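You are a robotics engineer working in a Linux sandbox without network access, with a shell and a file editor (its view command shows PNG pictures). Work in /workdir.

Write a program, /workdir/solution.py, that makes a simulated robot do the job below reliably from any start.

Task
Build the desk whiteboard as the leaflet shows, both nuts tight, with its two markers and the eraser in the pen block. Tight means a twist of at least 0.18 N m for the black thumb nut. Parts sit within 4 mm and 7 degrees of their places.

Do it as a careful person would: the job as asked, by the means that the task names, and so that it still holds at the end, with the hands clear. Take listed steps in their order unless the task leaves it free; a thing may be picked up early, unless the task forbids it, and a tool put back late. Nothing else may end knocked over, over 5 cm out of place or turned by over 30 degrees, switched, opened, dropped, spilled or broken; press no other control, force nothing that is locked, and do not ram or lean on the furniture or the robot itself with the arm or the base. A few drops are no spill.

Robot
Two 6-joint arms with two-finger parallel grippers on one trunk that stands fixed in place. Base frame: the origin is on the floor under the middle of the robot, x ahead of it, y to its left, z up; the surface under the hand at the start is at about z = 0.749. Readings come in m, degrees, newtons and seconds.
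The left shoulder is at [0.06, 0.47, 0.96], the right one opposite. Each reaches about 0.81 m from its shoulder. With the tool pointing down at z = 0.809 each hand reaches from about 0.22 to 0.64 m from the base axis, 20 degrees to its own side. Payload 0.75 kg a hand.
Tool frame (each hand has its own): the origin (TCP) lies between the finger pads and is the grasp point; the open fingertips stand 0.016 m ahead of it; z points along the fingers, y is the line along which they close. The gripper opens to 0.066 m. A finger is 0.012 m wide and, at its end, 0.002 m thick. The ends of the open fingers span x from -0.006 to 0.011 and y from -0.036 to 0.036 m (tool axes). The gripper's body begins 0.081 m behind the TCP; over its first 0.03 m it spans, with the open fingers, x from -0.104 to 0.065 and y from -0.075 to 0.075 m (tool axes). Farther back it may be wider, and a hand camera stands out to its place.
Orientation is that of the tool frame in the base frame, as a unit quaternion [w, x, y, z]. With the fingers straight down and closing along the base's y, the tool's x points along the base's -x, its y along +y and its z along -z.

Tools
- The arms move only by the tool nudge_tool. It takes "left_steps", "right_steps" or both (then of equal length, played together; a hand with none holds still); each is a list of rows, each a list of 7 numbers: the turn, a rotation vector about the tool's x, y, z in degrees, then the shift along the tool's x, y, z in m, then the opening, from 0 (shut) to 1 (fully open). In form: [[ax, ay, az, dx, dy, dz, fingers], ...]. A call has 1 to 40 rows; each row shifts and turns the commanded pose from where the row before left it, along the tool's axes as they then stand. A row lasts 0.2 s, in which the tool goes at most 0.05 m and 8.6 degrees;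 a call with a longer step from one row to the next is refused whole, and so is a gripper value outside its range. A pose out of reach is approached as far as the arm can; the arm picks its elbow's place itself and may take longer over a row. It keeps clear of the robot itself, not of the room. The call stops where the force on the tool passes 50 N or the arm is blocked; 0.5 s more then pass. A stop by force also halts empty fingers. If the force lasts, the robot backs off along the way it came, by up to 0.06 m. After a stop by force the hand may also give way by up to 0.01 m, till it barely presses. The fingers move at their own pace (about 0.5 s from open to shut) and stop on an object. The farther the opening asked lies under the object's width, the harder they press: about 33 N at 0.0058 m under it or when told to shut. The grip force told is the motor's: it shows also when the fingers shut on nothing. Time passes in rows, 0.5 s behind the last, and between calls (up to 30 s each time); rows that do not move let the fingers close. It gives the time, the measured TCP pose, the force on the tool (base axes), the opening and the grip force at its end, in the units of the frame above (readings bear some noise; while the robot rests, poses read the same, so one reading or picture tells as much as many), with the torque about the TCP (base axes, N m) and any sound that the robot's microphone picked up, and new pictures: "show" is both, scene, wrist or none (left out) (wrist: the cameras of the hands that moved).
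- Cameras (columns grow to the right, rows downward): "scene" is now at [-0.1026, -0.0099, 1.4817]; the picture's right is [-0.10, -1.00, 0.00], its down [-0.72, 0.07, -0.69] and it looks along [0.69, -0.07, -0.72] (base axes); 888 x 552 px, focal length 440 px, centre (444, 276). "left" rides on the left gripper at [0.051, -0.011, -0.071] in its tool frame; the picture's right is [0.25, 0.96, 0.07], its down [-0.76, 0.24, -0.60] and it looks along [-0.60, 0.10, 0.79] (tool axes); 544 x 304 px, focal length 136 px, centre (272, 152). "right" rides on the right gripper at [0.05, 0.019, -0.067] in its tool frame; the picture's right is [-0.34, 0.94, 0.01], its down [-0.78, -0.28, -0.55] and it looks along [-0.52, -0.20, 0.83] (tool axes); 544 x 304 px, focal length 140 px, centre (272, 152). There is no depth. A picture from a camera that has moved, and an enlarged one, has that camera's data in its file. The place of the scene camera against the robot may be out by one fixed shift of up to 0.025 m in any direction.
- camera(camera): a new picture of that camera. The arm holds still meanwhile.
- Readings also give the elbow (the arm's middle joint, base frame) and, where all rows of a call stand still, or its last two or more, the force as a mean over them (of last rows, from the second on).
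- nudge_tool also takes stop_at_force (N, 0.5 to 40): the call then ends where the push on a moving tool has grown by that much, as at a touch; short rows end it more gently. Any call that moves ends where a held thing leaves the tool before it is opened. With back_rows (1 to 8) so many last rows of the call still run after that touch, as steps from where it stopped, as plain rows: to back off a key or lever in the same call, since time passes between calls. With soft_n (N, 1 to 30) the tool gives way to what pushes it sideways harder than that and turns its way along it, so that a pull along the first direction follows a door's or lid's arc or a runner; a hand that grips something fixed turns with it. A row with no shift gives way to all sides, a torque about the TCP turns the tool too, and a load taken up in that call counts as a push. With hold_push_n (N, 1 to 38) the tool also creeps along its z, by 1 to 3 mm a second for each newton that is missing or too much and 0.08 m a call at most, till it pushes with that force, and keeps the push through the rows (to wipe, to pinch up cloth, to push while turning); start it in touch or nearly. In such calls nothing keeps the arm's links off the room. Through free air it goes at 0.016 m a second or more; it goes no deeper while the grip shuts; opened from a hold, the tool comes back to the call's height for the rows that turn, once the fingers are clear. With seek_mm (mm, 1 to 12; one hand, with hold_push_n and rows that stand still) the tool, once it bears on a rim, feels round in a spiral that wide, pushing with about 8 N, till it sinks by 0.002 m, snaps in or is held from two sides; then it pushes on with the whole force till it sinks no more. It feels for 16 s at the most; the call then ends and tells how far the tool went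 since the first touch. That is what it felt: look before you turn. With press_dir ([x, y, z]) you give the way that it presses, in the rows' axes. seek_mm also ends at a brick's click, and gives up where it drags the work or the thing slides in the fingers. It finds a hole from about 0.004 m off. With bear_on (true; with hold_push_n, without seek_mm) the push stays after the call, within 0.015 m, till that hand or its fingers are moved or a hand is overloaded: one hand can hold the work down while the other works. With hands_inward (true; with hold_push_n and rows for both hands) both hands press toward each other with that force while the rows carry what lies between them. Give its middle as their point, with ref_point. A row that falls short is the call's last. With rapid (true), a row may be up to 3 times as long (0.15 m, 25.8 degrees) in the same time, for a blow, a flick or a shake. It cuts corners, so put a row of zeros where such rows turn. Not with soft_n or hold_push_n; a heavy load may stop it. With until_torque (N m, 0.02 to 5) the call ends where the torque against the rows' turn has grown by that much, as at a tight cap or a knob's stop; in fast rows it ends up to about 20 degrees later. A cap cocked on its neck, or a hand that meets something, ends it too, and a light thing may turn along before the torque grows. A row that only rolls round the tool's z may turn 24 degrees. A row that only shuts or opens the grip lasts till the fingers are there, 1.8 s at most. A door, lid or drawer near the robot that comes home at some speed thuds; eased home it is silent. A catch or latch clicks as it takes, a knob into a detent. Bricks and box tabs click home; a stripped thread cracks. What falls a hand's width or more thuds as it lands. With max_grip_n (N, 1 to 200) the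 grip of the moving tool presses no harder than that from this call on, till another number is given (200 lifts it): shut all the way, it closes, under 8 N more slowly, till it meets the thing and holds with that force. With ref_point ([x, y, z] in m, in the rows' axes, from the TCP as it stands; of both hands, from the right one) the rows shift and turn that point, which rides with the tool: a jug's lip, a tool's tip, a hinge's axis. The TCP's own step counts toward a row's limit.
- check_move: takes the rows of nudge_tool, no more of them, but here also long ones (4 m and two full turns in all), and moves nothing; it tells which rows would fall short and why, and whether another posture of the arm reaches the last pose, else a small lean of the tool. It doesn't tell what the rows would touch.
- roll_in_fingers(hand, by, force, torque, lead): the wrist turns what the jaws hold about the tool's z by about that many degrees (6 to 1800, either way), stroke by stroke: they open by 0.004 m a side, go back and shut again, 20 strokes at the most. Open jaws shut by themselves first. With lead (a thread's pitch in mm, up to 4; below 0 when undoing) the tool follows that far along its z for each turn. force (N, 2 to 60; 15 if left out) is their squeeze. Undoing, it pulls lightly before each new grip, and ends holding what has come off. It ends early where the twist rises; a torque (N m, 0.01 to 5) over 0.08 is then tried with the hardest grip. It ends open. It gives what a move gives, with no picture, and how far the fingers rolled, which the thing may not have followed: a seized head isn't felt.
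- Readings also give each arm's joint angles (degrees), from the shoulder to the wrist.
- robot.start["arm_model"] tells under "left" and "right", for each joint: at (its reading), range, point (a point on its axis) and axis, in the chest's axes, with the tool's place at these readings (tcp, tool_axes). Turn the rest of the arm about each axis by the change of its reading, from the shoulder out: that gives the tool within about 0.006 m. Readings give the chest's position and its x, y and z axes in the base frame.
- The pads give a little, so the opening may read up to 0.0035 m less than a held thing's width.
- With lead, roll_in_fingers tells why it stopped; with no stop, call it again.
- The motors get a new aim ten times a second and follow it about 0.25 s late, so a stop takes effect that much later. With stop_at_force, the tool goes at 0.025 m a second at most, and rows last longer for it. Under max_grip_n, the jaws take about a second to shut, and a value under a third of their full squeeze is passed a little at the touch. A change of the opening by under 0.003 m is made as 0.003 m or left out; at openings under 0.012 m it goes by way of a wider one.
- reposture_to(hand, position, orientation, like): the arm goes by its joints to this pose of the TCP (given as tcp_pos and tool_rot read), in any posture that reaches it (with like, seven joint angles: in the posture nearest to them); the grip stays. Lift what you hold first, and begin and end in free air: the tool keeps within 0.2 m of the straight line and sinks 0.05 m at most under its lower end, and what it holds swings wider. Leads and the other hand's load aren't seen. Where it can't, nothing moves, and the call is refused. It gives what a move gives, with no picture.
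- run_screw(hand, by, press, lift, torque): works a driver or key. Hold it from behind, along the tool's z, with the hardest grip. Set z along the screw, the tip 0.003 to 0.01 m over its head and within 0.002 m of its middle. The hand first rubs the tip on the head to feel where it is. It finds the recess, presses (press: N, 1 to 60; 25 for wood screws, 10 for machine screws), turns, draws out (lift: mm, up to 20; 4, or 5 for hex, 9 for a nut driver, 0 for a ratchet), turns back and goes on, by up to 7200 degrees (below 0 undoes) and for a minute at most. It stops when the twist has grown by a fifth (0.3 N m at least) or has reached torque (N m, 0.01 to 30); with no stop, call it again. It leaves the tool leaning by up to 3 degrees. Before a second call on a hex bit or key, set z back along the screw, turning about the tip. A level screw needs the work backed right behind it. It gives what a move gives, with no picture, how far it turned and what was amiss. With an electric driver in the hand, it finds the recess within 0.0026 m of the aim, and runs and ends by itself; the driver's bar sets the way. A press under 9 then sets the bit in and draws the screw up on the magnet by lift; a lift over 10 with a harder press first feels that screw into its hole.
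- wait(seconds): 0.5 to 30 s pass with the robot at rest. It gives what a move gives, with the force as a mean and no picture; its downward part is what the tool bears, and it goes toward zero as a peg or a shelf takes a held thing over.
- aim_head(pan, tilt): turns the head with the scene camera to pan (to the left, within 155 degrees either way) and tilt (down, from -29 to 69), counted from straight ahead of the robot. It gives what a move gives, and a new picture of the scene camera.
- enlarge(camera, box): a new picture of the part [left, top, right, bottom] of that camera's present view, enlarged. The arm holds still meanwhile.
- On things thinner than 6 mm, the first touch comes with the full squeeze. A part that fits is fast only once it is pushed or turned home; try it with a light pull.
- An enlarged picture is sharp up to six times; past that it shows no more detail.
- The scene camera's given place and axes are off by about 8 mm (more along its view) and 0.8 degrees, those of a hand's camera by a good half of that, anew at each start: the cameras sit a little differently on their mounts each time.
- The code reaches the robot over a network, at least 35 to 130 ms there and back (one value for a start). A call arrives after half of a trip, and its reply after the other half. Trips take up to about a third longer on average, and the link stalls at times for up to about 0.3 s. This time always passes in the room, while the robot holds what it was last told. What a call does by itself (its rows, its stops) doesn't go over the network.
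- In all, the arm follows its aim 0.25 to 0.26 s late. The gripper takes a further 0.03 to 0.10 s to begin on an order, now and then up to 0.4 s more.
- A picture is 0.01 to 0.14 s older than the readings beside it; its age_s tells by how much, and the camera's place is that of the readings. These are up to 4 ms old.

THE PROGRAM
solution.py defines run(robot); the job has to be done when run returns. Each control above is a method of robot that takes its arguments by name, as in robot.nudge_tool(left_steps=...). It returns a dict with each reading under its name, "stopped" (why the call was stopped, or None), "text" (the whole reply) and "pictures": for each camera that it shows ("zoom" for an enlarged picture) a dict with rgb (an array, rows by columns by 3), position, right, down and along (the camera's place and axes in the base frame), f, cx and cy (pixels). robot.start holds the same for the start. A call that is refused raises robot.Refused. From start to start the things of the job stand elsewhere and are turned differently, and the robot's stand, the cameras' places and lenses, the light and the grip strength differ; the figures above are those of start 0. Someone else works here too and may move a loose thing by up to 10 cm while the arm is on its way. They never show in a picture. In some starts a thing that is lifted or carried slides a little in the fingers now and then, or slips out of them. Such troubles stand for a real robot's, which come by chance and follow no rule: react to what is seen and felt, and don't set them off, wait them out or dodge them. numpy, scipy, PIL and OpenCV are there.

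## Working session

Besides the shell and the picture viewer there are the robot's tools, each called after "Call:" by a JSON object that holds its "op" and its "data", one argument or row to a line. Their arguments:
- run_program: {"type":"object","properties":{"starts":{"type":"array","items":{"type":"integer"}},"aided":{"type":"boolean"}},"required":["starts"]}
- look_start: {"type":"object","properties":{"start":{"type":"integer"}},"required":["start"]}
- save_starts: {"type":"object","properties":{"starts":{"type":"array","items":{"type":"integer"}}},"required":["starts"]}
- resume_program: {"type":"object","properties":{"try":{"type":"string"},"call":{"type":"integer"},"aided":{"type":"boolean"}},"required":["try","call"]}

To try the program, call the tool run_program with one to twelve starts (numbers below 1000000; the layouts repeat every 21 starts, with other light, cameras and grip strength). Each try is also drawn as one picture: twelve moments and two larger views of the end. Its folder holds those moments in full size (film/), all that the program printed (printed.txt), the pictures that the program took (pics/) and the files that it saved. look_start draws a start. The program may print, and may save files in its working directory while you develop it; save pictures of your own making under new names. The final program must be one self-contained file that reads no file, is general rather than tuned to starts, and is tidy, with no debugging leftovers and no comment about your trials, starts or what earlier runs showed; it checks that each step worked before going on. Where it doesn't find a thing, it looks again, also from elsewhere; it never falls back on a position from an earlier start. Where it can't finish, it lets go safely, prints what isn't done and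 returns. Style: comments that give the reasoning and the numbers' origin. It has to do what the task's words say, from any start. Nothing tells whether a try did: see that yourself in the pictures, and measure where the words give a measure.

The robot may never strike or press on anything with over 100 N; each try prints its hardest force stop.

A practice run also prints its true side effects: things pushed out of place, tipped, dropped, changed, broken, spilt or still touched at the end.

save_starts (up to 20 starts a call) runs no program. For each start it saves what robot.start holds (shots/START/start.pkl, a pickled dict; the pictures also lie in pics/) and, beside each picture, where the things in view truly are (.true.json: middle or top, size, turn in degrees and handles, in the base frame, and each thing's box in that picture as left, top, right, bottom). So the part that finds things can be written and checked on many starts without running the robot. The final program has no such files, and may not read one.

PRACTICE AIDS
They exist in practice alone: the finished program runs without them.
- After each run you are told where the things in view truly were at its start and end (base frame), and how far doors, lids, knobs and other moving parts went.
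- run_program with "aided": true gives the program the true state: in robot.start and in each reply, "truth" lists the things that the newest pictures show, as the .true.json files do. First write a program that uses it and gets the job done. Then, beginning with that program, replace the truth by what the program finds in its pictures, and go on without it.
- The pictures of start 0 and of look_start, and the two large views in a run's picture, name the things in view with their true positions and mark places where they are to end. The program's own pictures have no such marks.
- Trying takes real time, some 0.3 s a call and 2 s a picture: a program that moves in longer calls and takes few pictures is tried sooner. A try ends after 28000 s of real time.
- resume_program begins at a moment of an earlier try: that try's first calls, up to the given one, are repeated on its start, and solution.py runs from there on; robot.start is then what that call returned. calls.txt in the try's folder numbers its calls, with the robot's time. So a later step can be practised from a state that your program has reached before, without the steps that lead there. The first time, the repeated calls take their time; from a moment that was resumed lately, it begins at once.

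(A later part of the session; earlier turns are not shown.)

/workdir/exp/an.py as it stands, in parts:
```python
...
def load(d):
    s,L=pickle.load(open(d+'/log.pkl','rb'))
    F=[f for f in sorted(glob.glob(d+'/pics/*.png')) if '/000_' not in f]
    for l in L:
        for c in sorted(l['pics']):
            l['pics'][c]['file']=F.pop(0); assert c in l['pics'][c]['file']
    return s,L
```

```bash
cd /workdir && python3 - <<'E'
import cv2,glob,numpy as np
ims=[]
for d in sorted(glob.glob('runs/045_*')):
    f=sorted(glob.glob(d+'/film/*'));im=cv2.imread(d+'/film.png')[600:1000,:640]
    m=(im[...,0]>200)&(im[...,2]>200)&(im[...,1]<80);y,x=np.nonzero(m);cx,cy=int(x.mean()),int(y.mean())
    print(d,[g.split('/')[-1] for g in f[-3:]],cx,cy)
    last=cv2.imread([g for g in f if 'end' not in g.split('/')[-1]][-1]);k=last.shape[1]/640
    c=last[max(0,int((cy-70)*k)):int((cy+70)*k),int((cx-75)*k):int((cx+75)*k)]
    c=cv2.resize(c,(320,300),interpolation=cv2.INTER_CUBIC);c=(255*(c/255.)**.7).astype(np.uint8);cv2.putText(c,d[-3:],(4,20),0,.7,(0,255,255),2);ims.append(c)
cv2.imwrite('v/ends045.png',np.vstack([np.hstack(ims[:5]),np.hstack(ims[5:])]))
E
```

```text
runs/045_start170 ['09_1559s.png', '10_1923s.png', '11_2267s.png'] 335 185
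runs/045_start172 ['09_1268s.png', '10_1486s.png', '11_1813s.png'] 292 191
runs/045_start175 ['09_1709s.png', '10_2110s.png', '11_2471s.png'] 319 172
runs/045_start177 ['09_1438s.png', '10_1771s.png', '11_2082s.png'] 334 189
runs/045_start178 ['09_1394s.png', '10_1720s.png', '11_2028s.png'] 327 184
runs/045_start179 ['09_1561s.png', '10_1926s.png', '11_2338s.png'] 317 174
runs/045_start183 ['09_1591s.png', '10_1961s.png', '11_2300s.png'] 298 175
runs/045_start184 ['09_1434s.png', '10_1768s.png', '11_2123s.png'] 280 181
runs/045_start185 ['09_1620s.png', '10_1995s.png', '11_2353s.png'] 362 167
runs/045_start188 ['09_1615s.png', '10_1990s.png', '11_2395s.png'] 318 182
```

View /workdir/v/ends045.png

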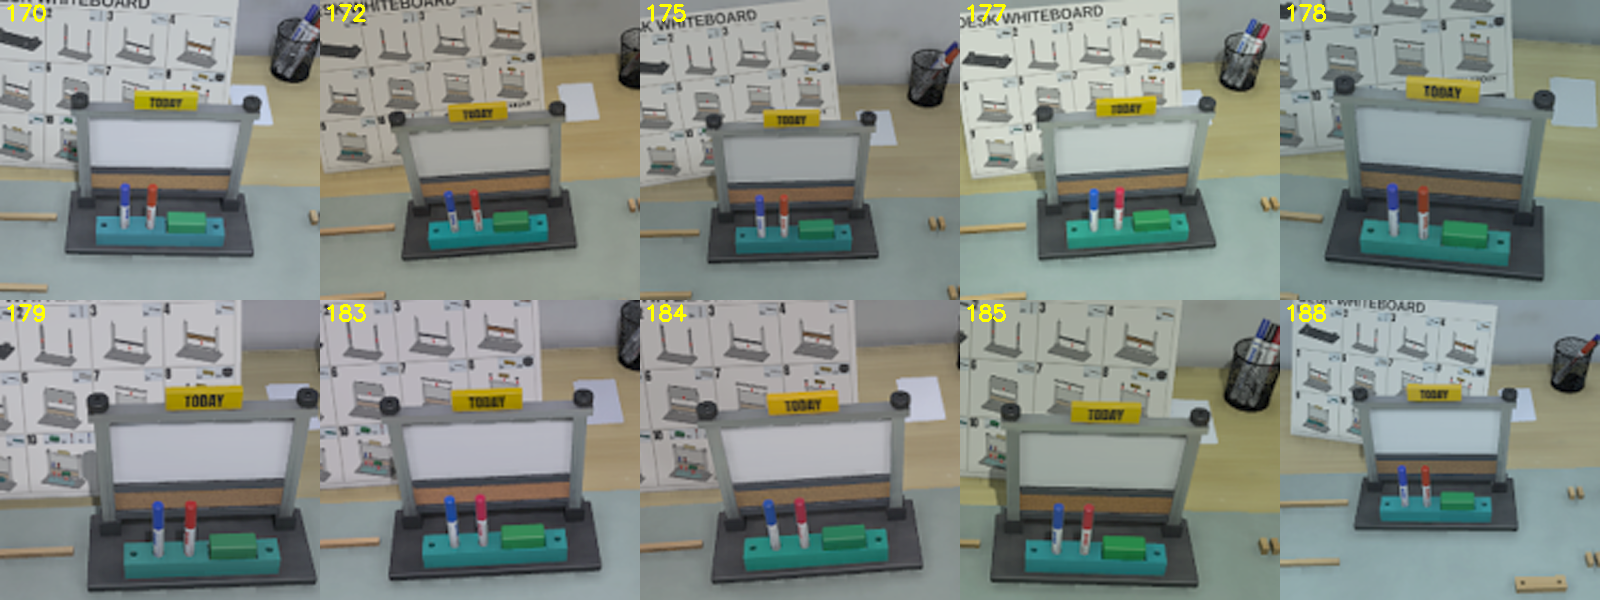

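```bash
cd /workdir; awk '{print $1,$2,$4}' runs/045_start183/calls.txt | awk '$2>1380 && $2<1600' | awk '{printf "%s:%s:%s ", $1,int($2),substr($3,1,3)}' | fold -w 200
```

```text
987:1380:wai 988:1382:nud 989:1383:nud 990:1384:nud 991:1386:nud 992:1386:rep 993:1390:nud 994:1390:enl 995:1390:enl 996:1390:enl 997:1390:enl 998:1391:wai 999:1395:nud 1000:1396:enl 1001:1396:cam 100
2:1396:enl 1003:1396:enl 1004:1397:wai 1005:1397:cam 1006:1397:enl 1007:1397:enl 1008:1398:wai 1009:1401:nud 1010:1406:nud 1011:1412:nud 1012:1418:nud 1013:1424:nud 1014:1430:nud 1015:1436:nud 1016:14
42:nud 1017:1448:nud 1018:1454:nud 1019:1460:nud 1020:1467:nud 1021:1472:nud 1022:1479:nud 1023:1484:nud 1024:1485:rep 1025:1485:enl 1026:1485:cam 1027:1486:enl 1028:1486:enl 1029:1487:wai 1030:1488:n
ud 1031:1494:nud 1032:1500:nud 1033:1506:nud 1034:1512:nud 1035:1518:nud 1036:1524:nud 1037:1531:nud 1038:1536:nud 1039:1543:nud 1040:1549:nud 1041:1555:nud 1042:1561:nud 1043:1561:rep 1044:1561:enl 1
045:1562:cam 1046:1562:enl 1047:1562:enl 1048:1563:wai 1049:1563:cam 1050:1563:enl 1051:1563:enl 1052:1564:wai 1053:1566:nud 1054:1572:nud 1055:1578:nud 1056:1584:nud 1057:1590:nud 1058:1596:nud 
```

```bash
cd /workdir && cat > exp/strip_pics.py <<'E'
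import cv2,glob,sys,numpy as np
d,a,b,w,cols=sys.argv[1],*map(int,sys.argv[2:6])
T={int(l.split()[0]):float(l.split()[1]) for l in open(f'runs/{d}/calls.txt')}
F=sorted(glob.glob(f'runs/{d}/pics/*.png'),key=lambda f:int(f.split('/')[-1].split('_')[0]))
F=[f for f in F if a<=int(f.split('/')[-1].split('_')[0])<=b];I=[]
for f in F:
    i=cv2.imread(f);i=cv2.resize((255*(i/255.)**.7).astype(np.uint8),(w,w*2//3),interpolation=cv2.INTER_AREA);cv2.putText(i,f.split('/')[-1][:-4],(2,12),0,.4,(0,255,255),1);I.append(i)
I+=[0*I[0]]*(-len(I)%cols);cv2.imwrite(sys.argv[6],np.vstack([np.hstack(I[k:k+cols]) for k in range(0,len(I),cols)]));print(len(F))
E
for s in 183 177 175; do ls runs/045_start$s/pics/*.png | sed 's/.*\///' | sort -n | tail -1; done
echo 183; awk '$2>1280 && $2<1385{printf "%s:%s:%s ", $1,int($2),substr($4,1,3)}' runs/045_start183/calls.txt | fold -w 200; echo; ls runs/045_start183/pics/*.png | sed 's/.*\///;s/.png//' | sort -n | head -30 | tr '\n' ' '; head -30 runs/045_start183/calls.txt | awk '{printf "%s:%s ",$1,substr($4,1,3)}'
```

```text
1571_zoom.png
1528_zoom.png
1652_zoom.png
183
915:1283:nud 916:1287:nud 917:1289:nud 918:1291:nud 919:1294:nud 920:1296:nud 921:1299:nud 922:1301:nud 923:1304:nud 924:1306:nud 925:1309:nud 926:1312:nud 927:1313:rep 928:1313:enl 929:1313:cam 930:1
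313:enl 931:1313:enl 932:1314:wai 933:1315:nud 934:1318:nud 935:1320:nud 936:1323:nud 937:1325:nud 938:1327:nud 939:1330:nud 940:1332:nud 941:1335:nud 942:1335:enl 943:1335:enl 944:1335:enl 945:1335:e
nl 946:1337:wai 947:1337:enl 948:1337:enl 949:1337:enl 950:1337:enl 951:1337:enl 952:1337:enl 953:1341:nud 954:1341:cam 955:1342:wai 956:1342:enl 957:1343:enl 958:1344:wai 959:1353:nud 960:1355:nud 96
1:1355:cam 962:1355:enl 963:1355:enl 964:1356:wai 965:1358:nud 966:1360:nud 967:1361:nud 968:1363:nud 969:1363:enl 970:1363:enl 971:1364:wai 972:1369:nud 973:1369:cam 974:1369:enl 975:1369:enl 976:137
0:wai 977:1373:nud 978:1373:cam 979:1373:enl 980:1373:enl 981:1374:wai 982:1377:nud 983:1378:nud 984:1378:cam 985:1379:enl 986:1379:enl 987:1380:wai 988:1382:nud 989:1383:nud 990:1384:nud 
000_left 000_right 000_scene 008_scene 009_scene 010_zoom 011_zoom 012_zoom 013_zoom 014_zoom 015_zoom 018_left 019_zoom 021_left 022_zoom 025_left 026_zoom 028_left 029_zoom 034_left 035_zoom 038_left 039_zoom 041_left 042_zoom 045_left 046_zoom 048_left 049_zoom 054_left 1:rep 2:nud 3:rep 4:nud 5:nud 6:nud 7:aim 8:cam 9:enl 10:enl 11:enl 12:enl 13:enl 14:enl 15:nud 16:cam 17:enl 18:nud 19:cam 20:enl 21:nud 22:cam 23:enl 24:nud 25:cam 26:enl 27:nud 28:rep 29:nud 30:cam 
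```

```bash
cd /workdir && python3 exp/strip_pics.py 045_start183 985 1045 200 8 v/s183.png; awk '{print $1,$2,$4}' runs/045_start177/calls.txt | awk '$2>300 && $2<700' | wc -l; python3 exp/strip_pics.py 045_start177 300 440 170 10 v/s177.png
```

```text
29
302
56
```

View /workdir/v/s183.png

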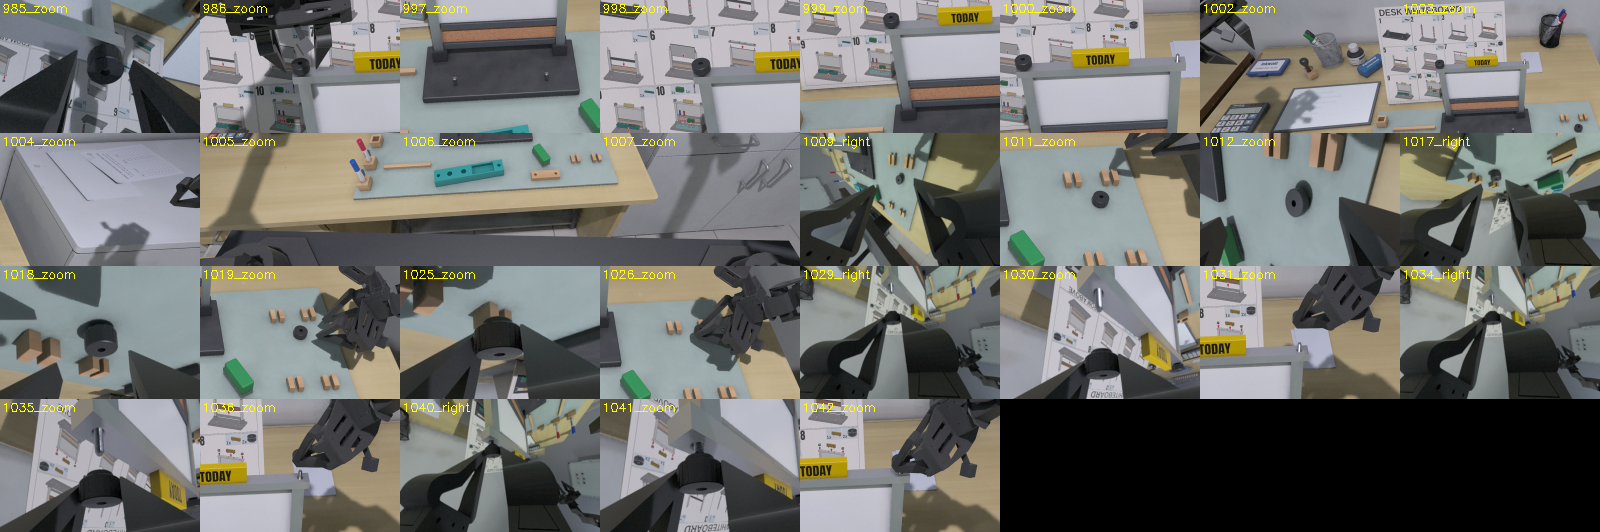

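View /workdir/v/s177.png

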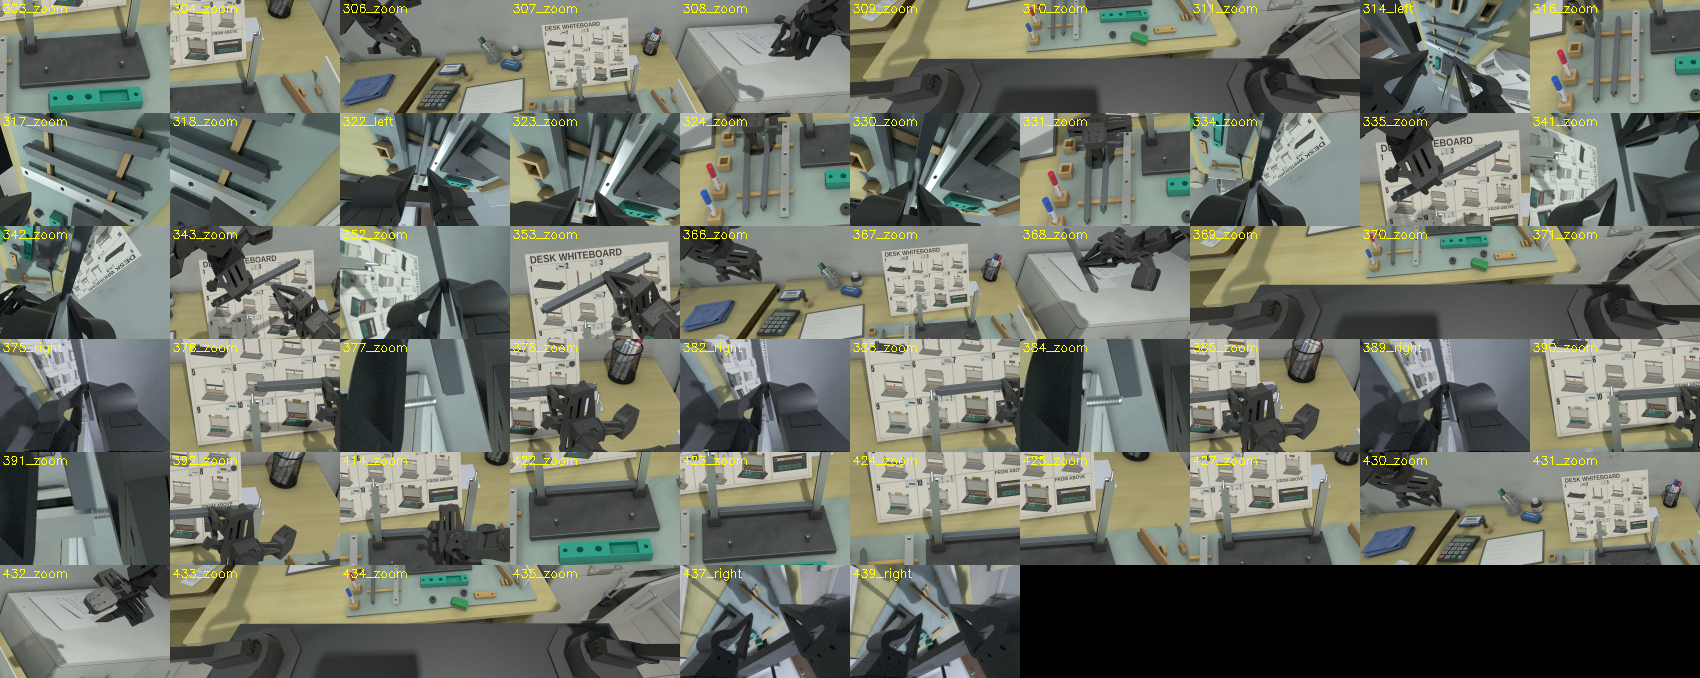

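```bash
cd /workdir && python3 - <<'E'
import glob,json,numpy as np
# panoramas (one per try at a step) mark where the steps and retries begin
for s in (183,175,179,185,184,177):
    F=sorted(glob.glob(f'runs/045_start{s}/pics/*_zoom.json'),key=lambda f:int(f.split('/')[-1].split('_')[0]))
    J=[(int(f.split('/')[-1].split('_')[0]),json.load(open(f))) for f in F];j0=J[0][1]
    print(s,[n for n,j in J if (j['f'],j['cx'],j['cy'])==(j0['f'],j0['cx'],j0['cy'])])
E
python3 exp/strip_pics.py 045_start177 437 530 170 10 v/s177.png
```

```text
183 [10, 100, 168, 250, 374, 469, 571, 672, 735, 817, 1002, 1162, 1314, 1405, 1461, 1513]
175 [10]
179 [10, 95, 165, 251, 323, 430, 546, 638, 731, 826, 932, 1006, 1228, 1414, 1503, 1562, 1617]
185 [10, 166, 224, 306, 415, 521, 629, 702, 792, 857, 1124, 1310, 1396, 1453, 1518, 1548, 1581]
184 [10, 132, 204, 263, 376, 480, 546, 645, 709, 773, 970, 1157, 1276, 1411, 1432, 1486, 1539]
177 [10, 160, 226, 306, 366, 430, 472, 556, 649, 748, 826, 869, 906, 1096, 1269, 1359, 1421, 1475]
46
```

View /workdir/v/s177.png

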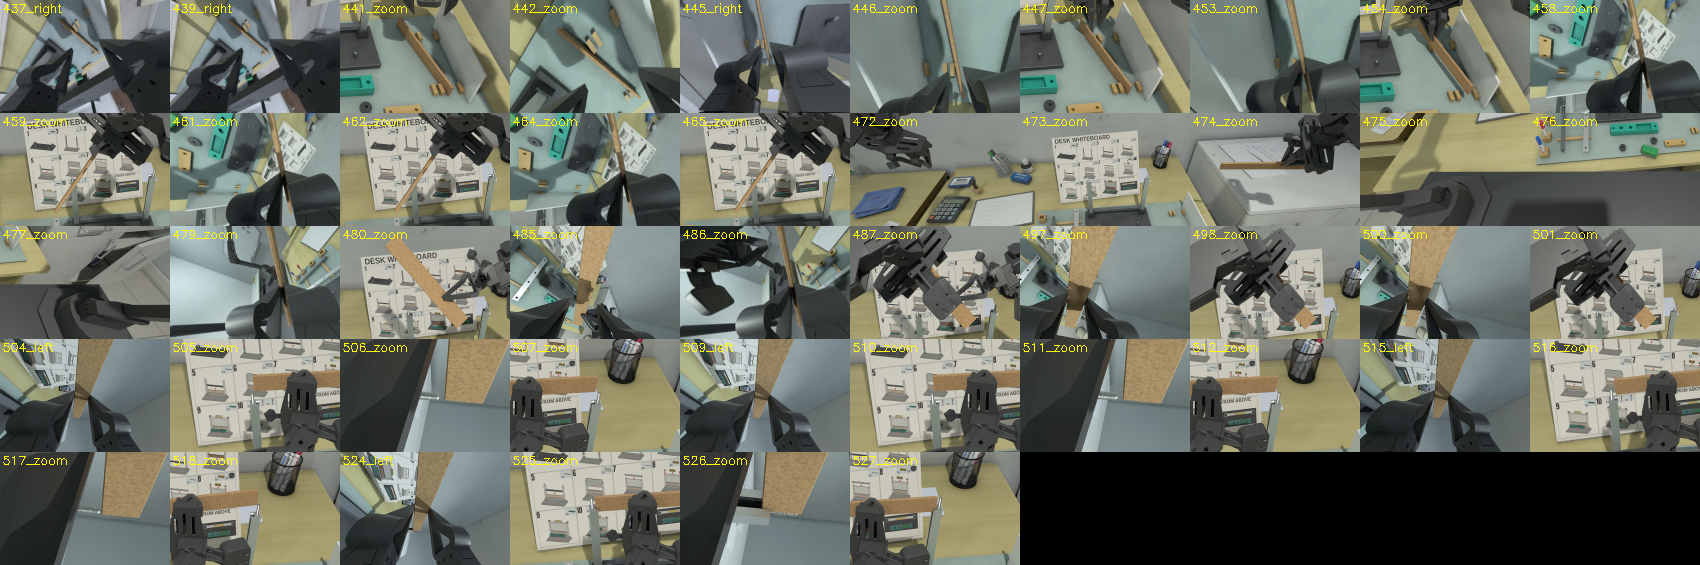

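```bash
cd /workdir && python3 exp/strip_pics.py 045_start183 1135 1180 170 10 v/a.png; python3 exp/strip_pics.py 045_start185 1518 1615 170 10 v/b.png; python3 - <<'E'
import cv2,numpy as np,glob,json
cv2.imwrite('v/s.png',np.vstack([cv2.imread('v/a.png'),cv2.imread('v/b.png')]))
F=sorted(glob.glob('runs/045_start175/pics/*_zoom.json'),key=lambda f:int(f.split('/')[-1].split('_')[0]))
J=[(int(f.split('/')[-1].split('_')[0]),json.load(open(f))) for f in F];j0=J[0][1]
print([n for n,j in J if abs(j['f']-j0['f'])+abs(j['cx']-j0['cx'])+abs(j['cy']-j0['cy'])<12])
E
```

```text
21
50
[10, 101, 161, 243, 358, 454, 551, 651, 762, 842, 1111, 1151, 1374, 1465, 1483, 1542, 1595]
```

View /workdir/v/s.png

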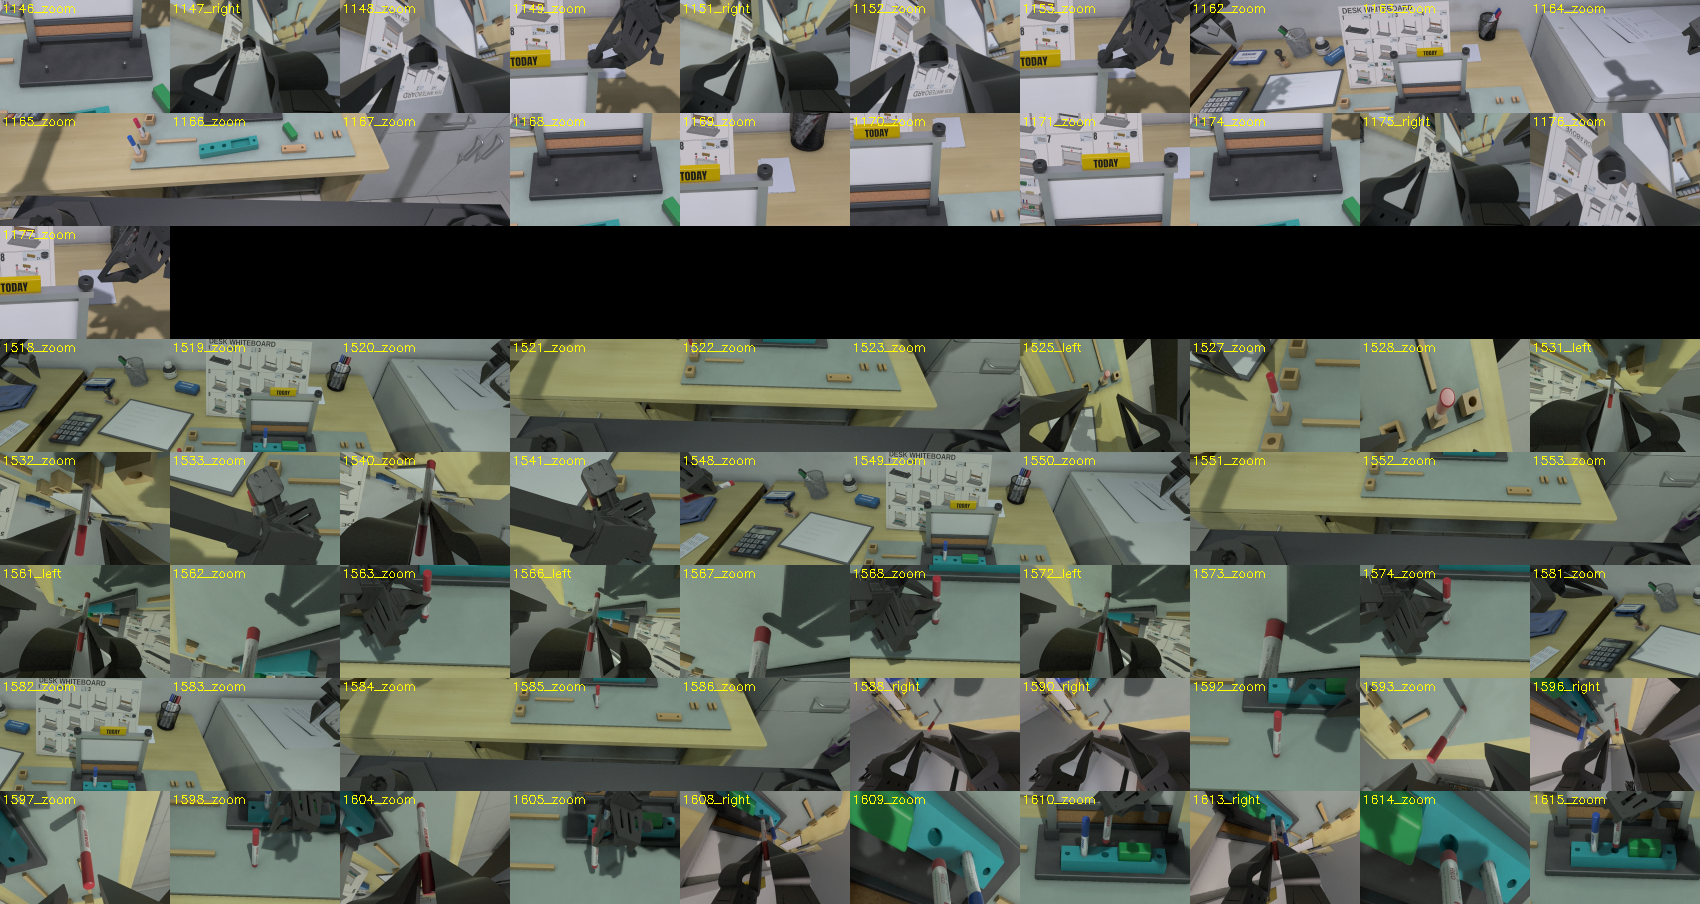

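```bash
cd /workdir && python3 exp/strip_pics.py 045_start175 1075 1150 170 10 v/a.png; python3 exp/strip_pics.py 045_start179 285 440 170 10 v/b.png; python3 -c "
import cv2,numpy as np
cv2.imwrite('v/s.png',np.vstack([cv2.imread('v/a.png'),cv2.imread('v/b.png')]))"
```

```text
28
70
```

View /workdir/v/s.png

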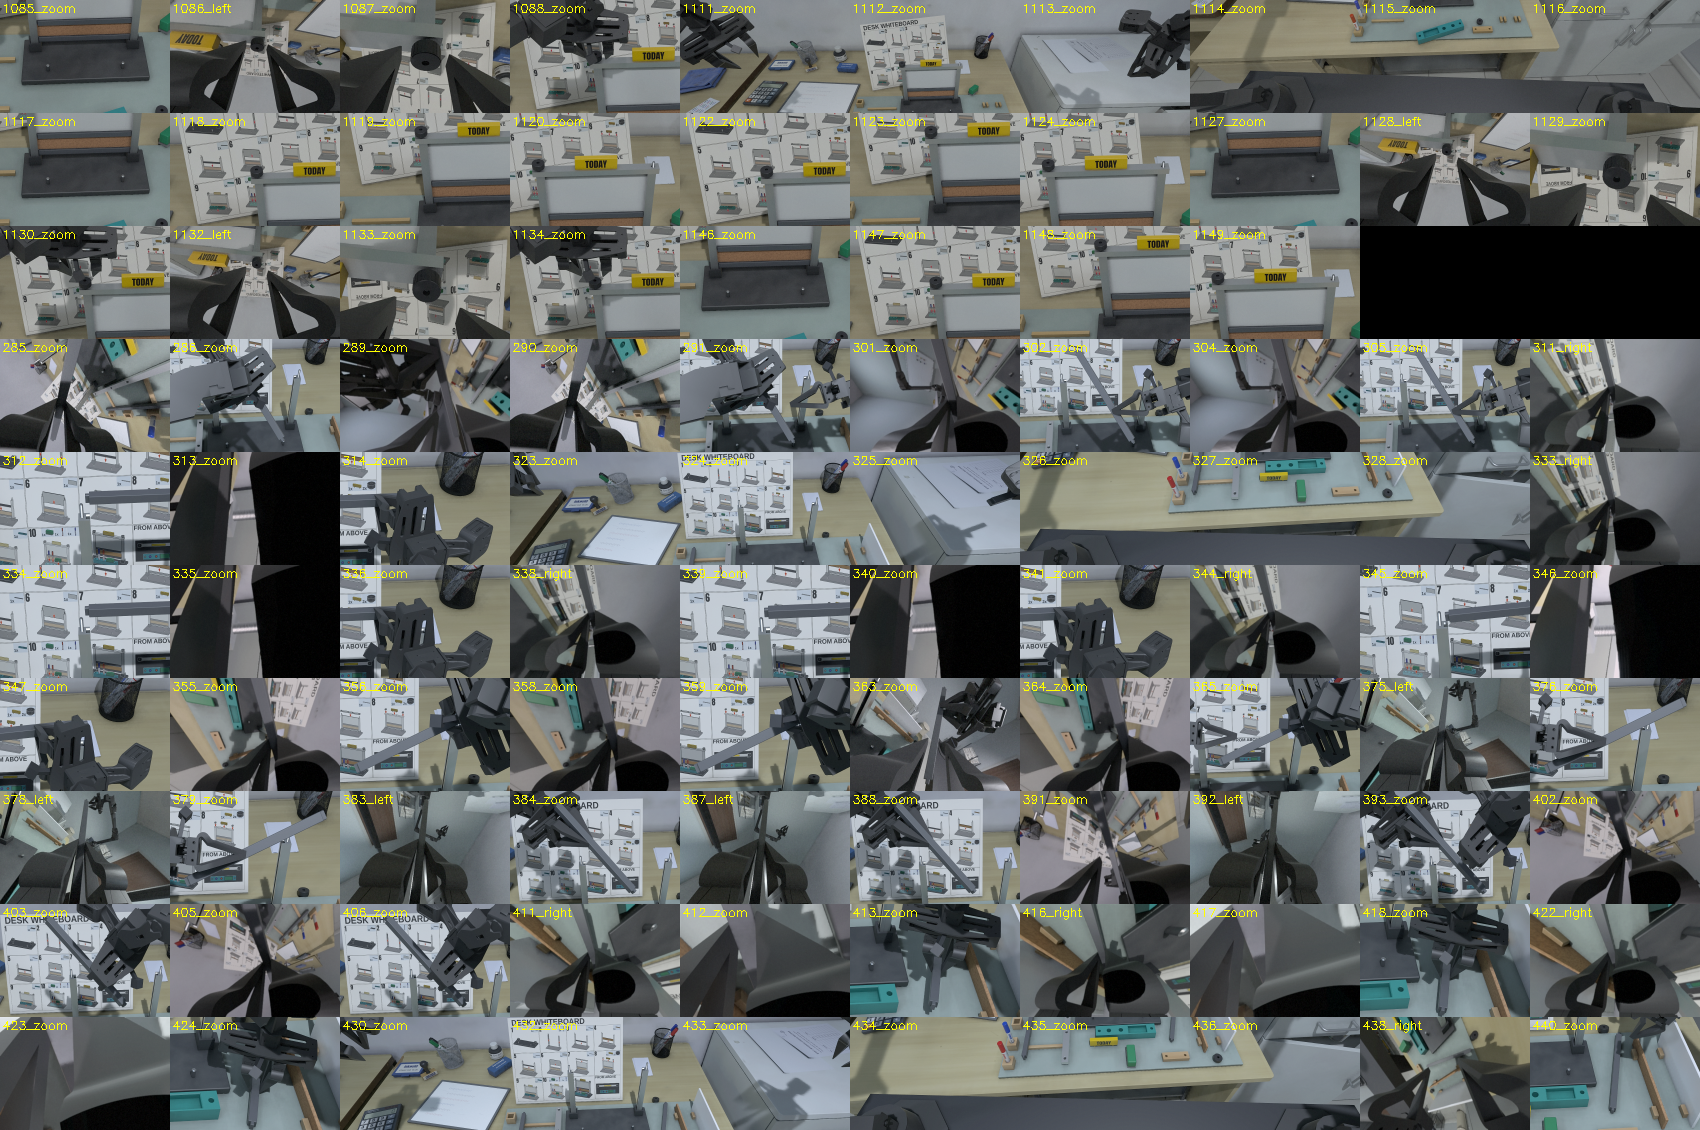

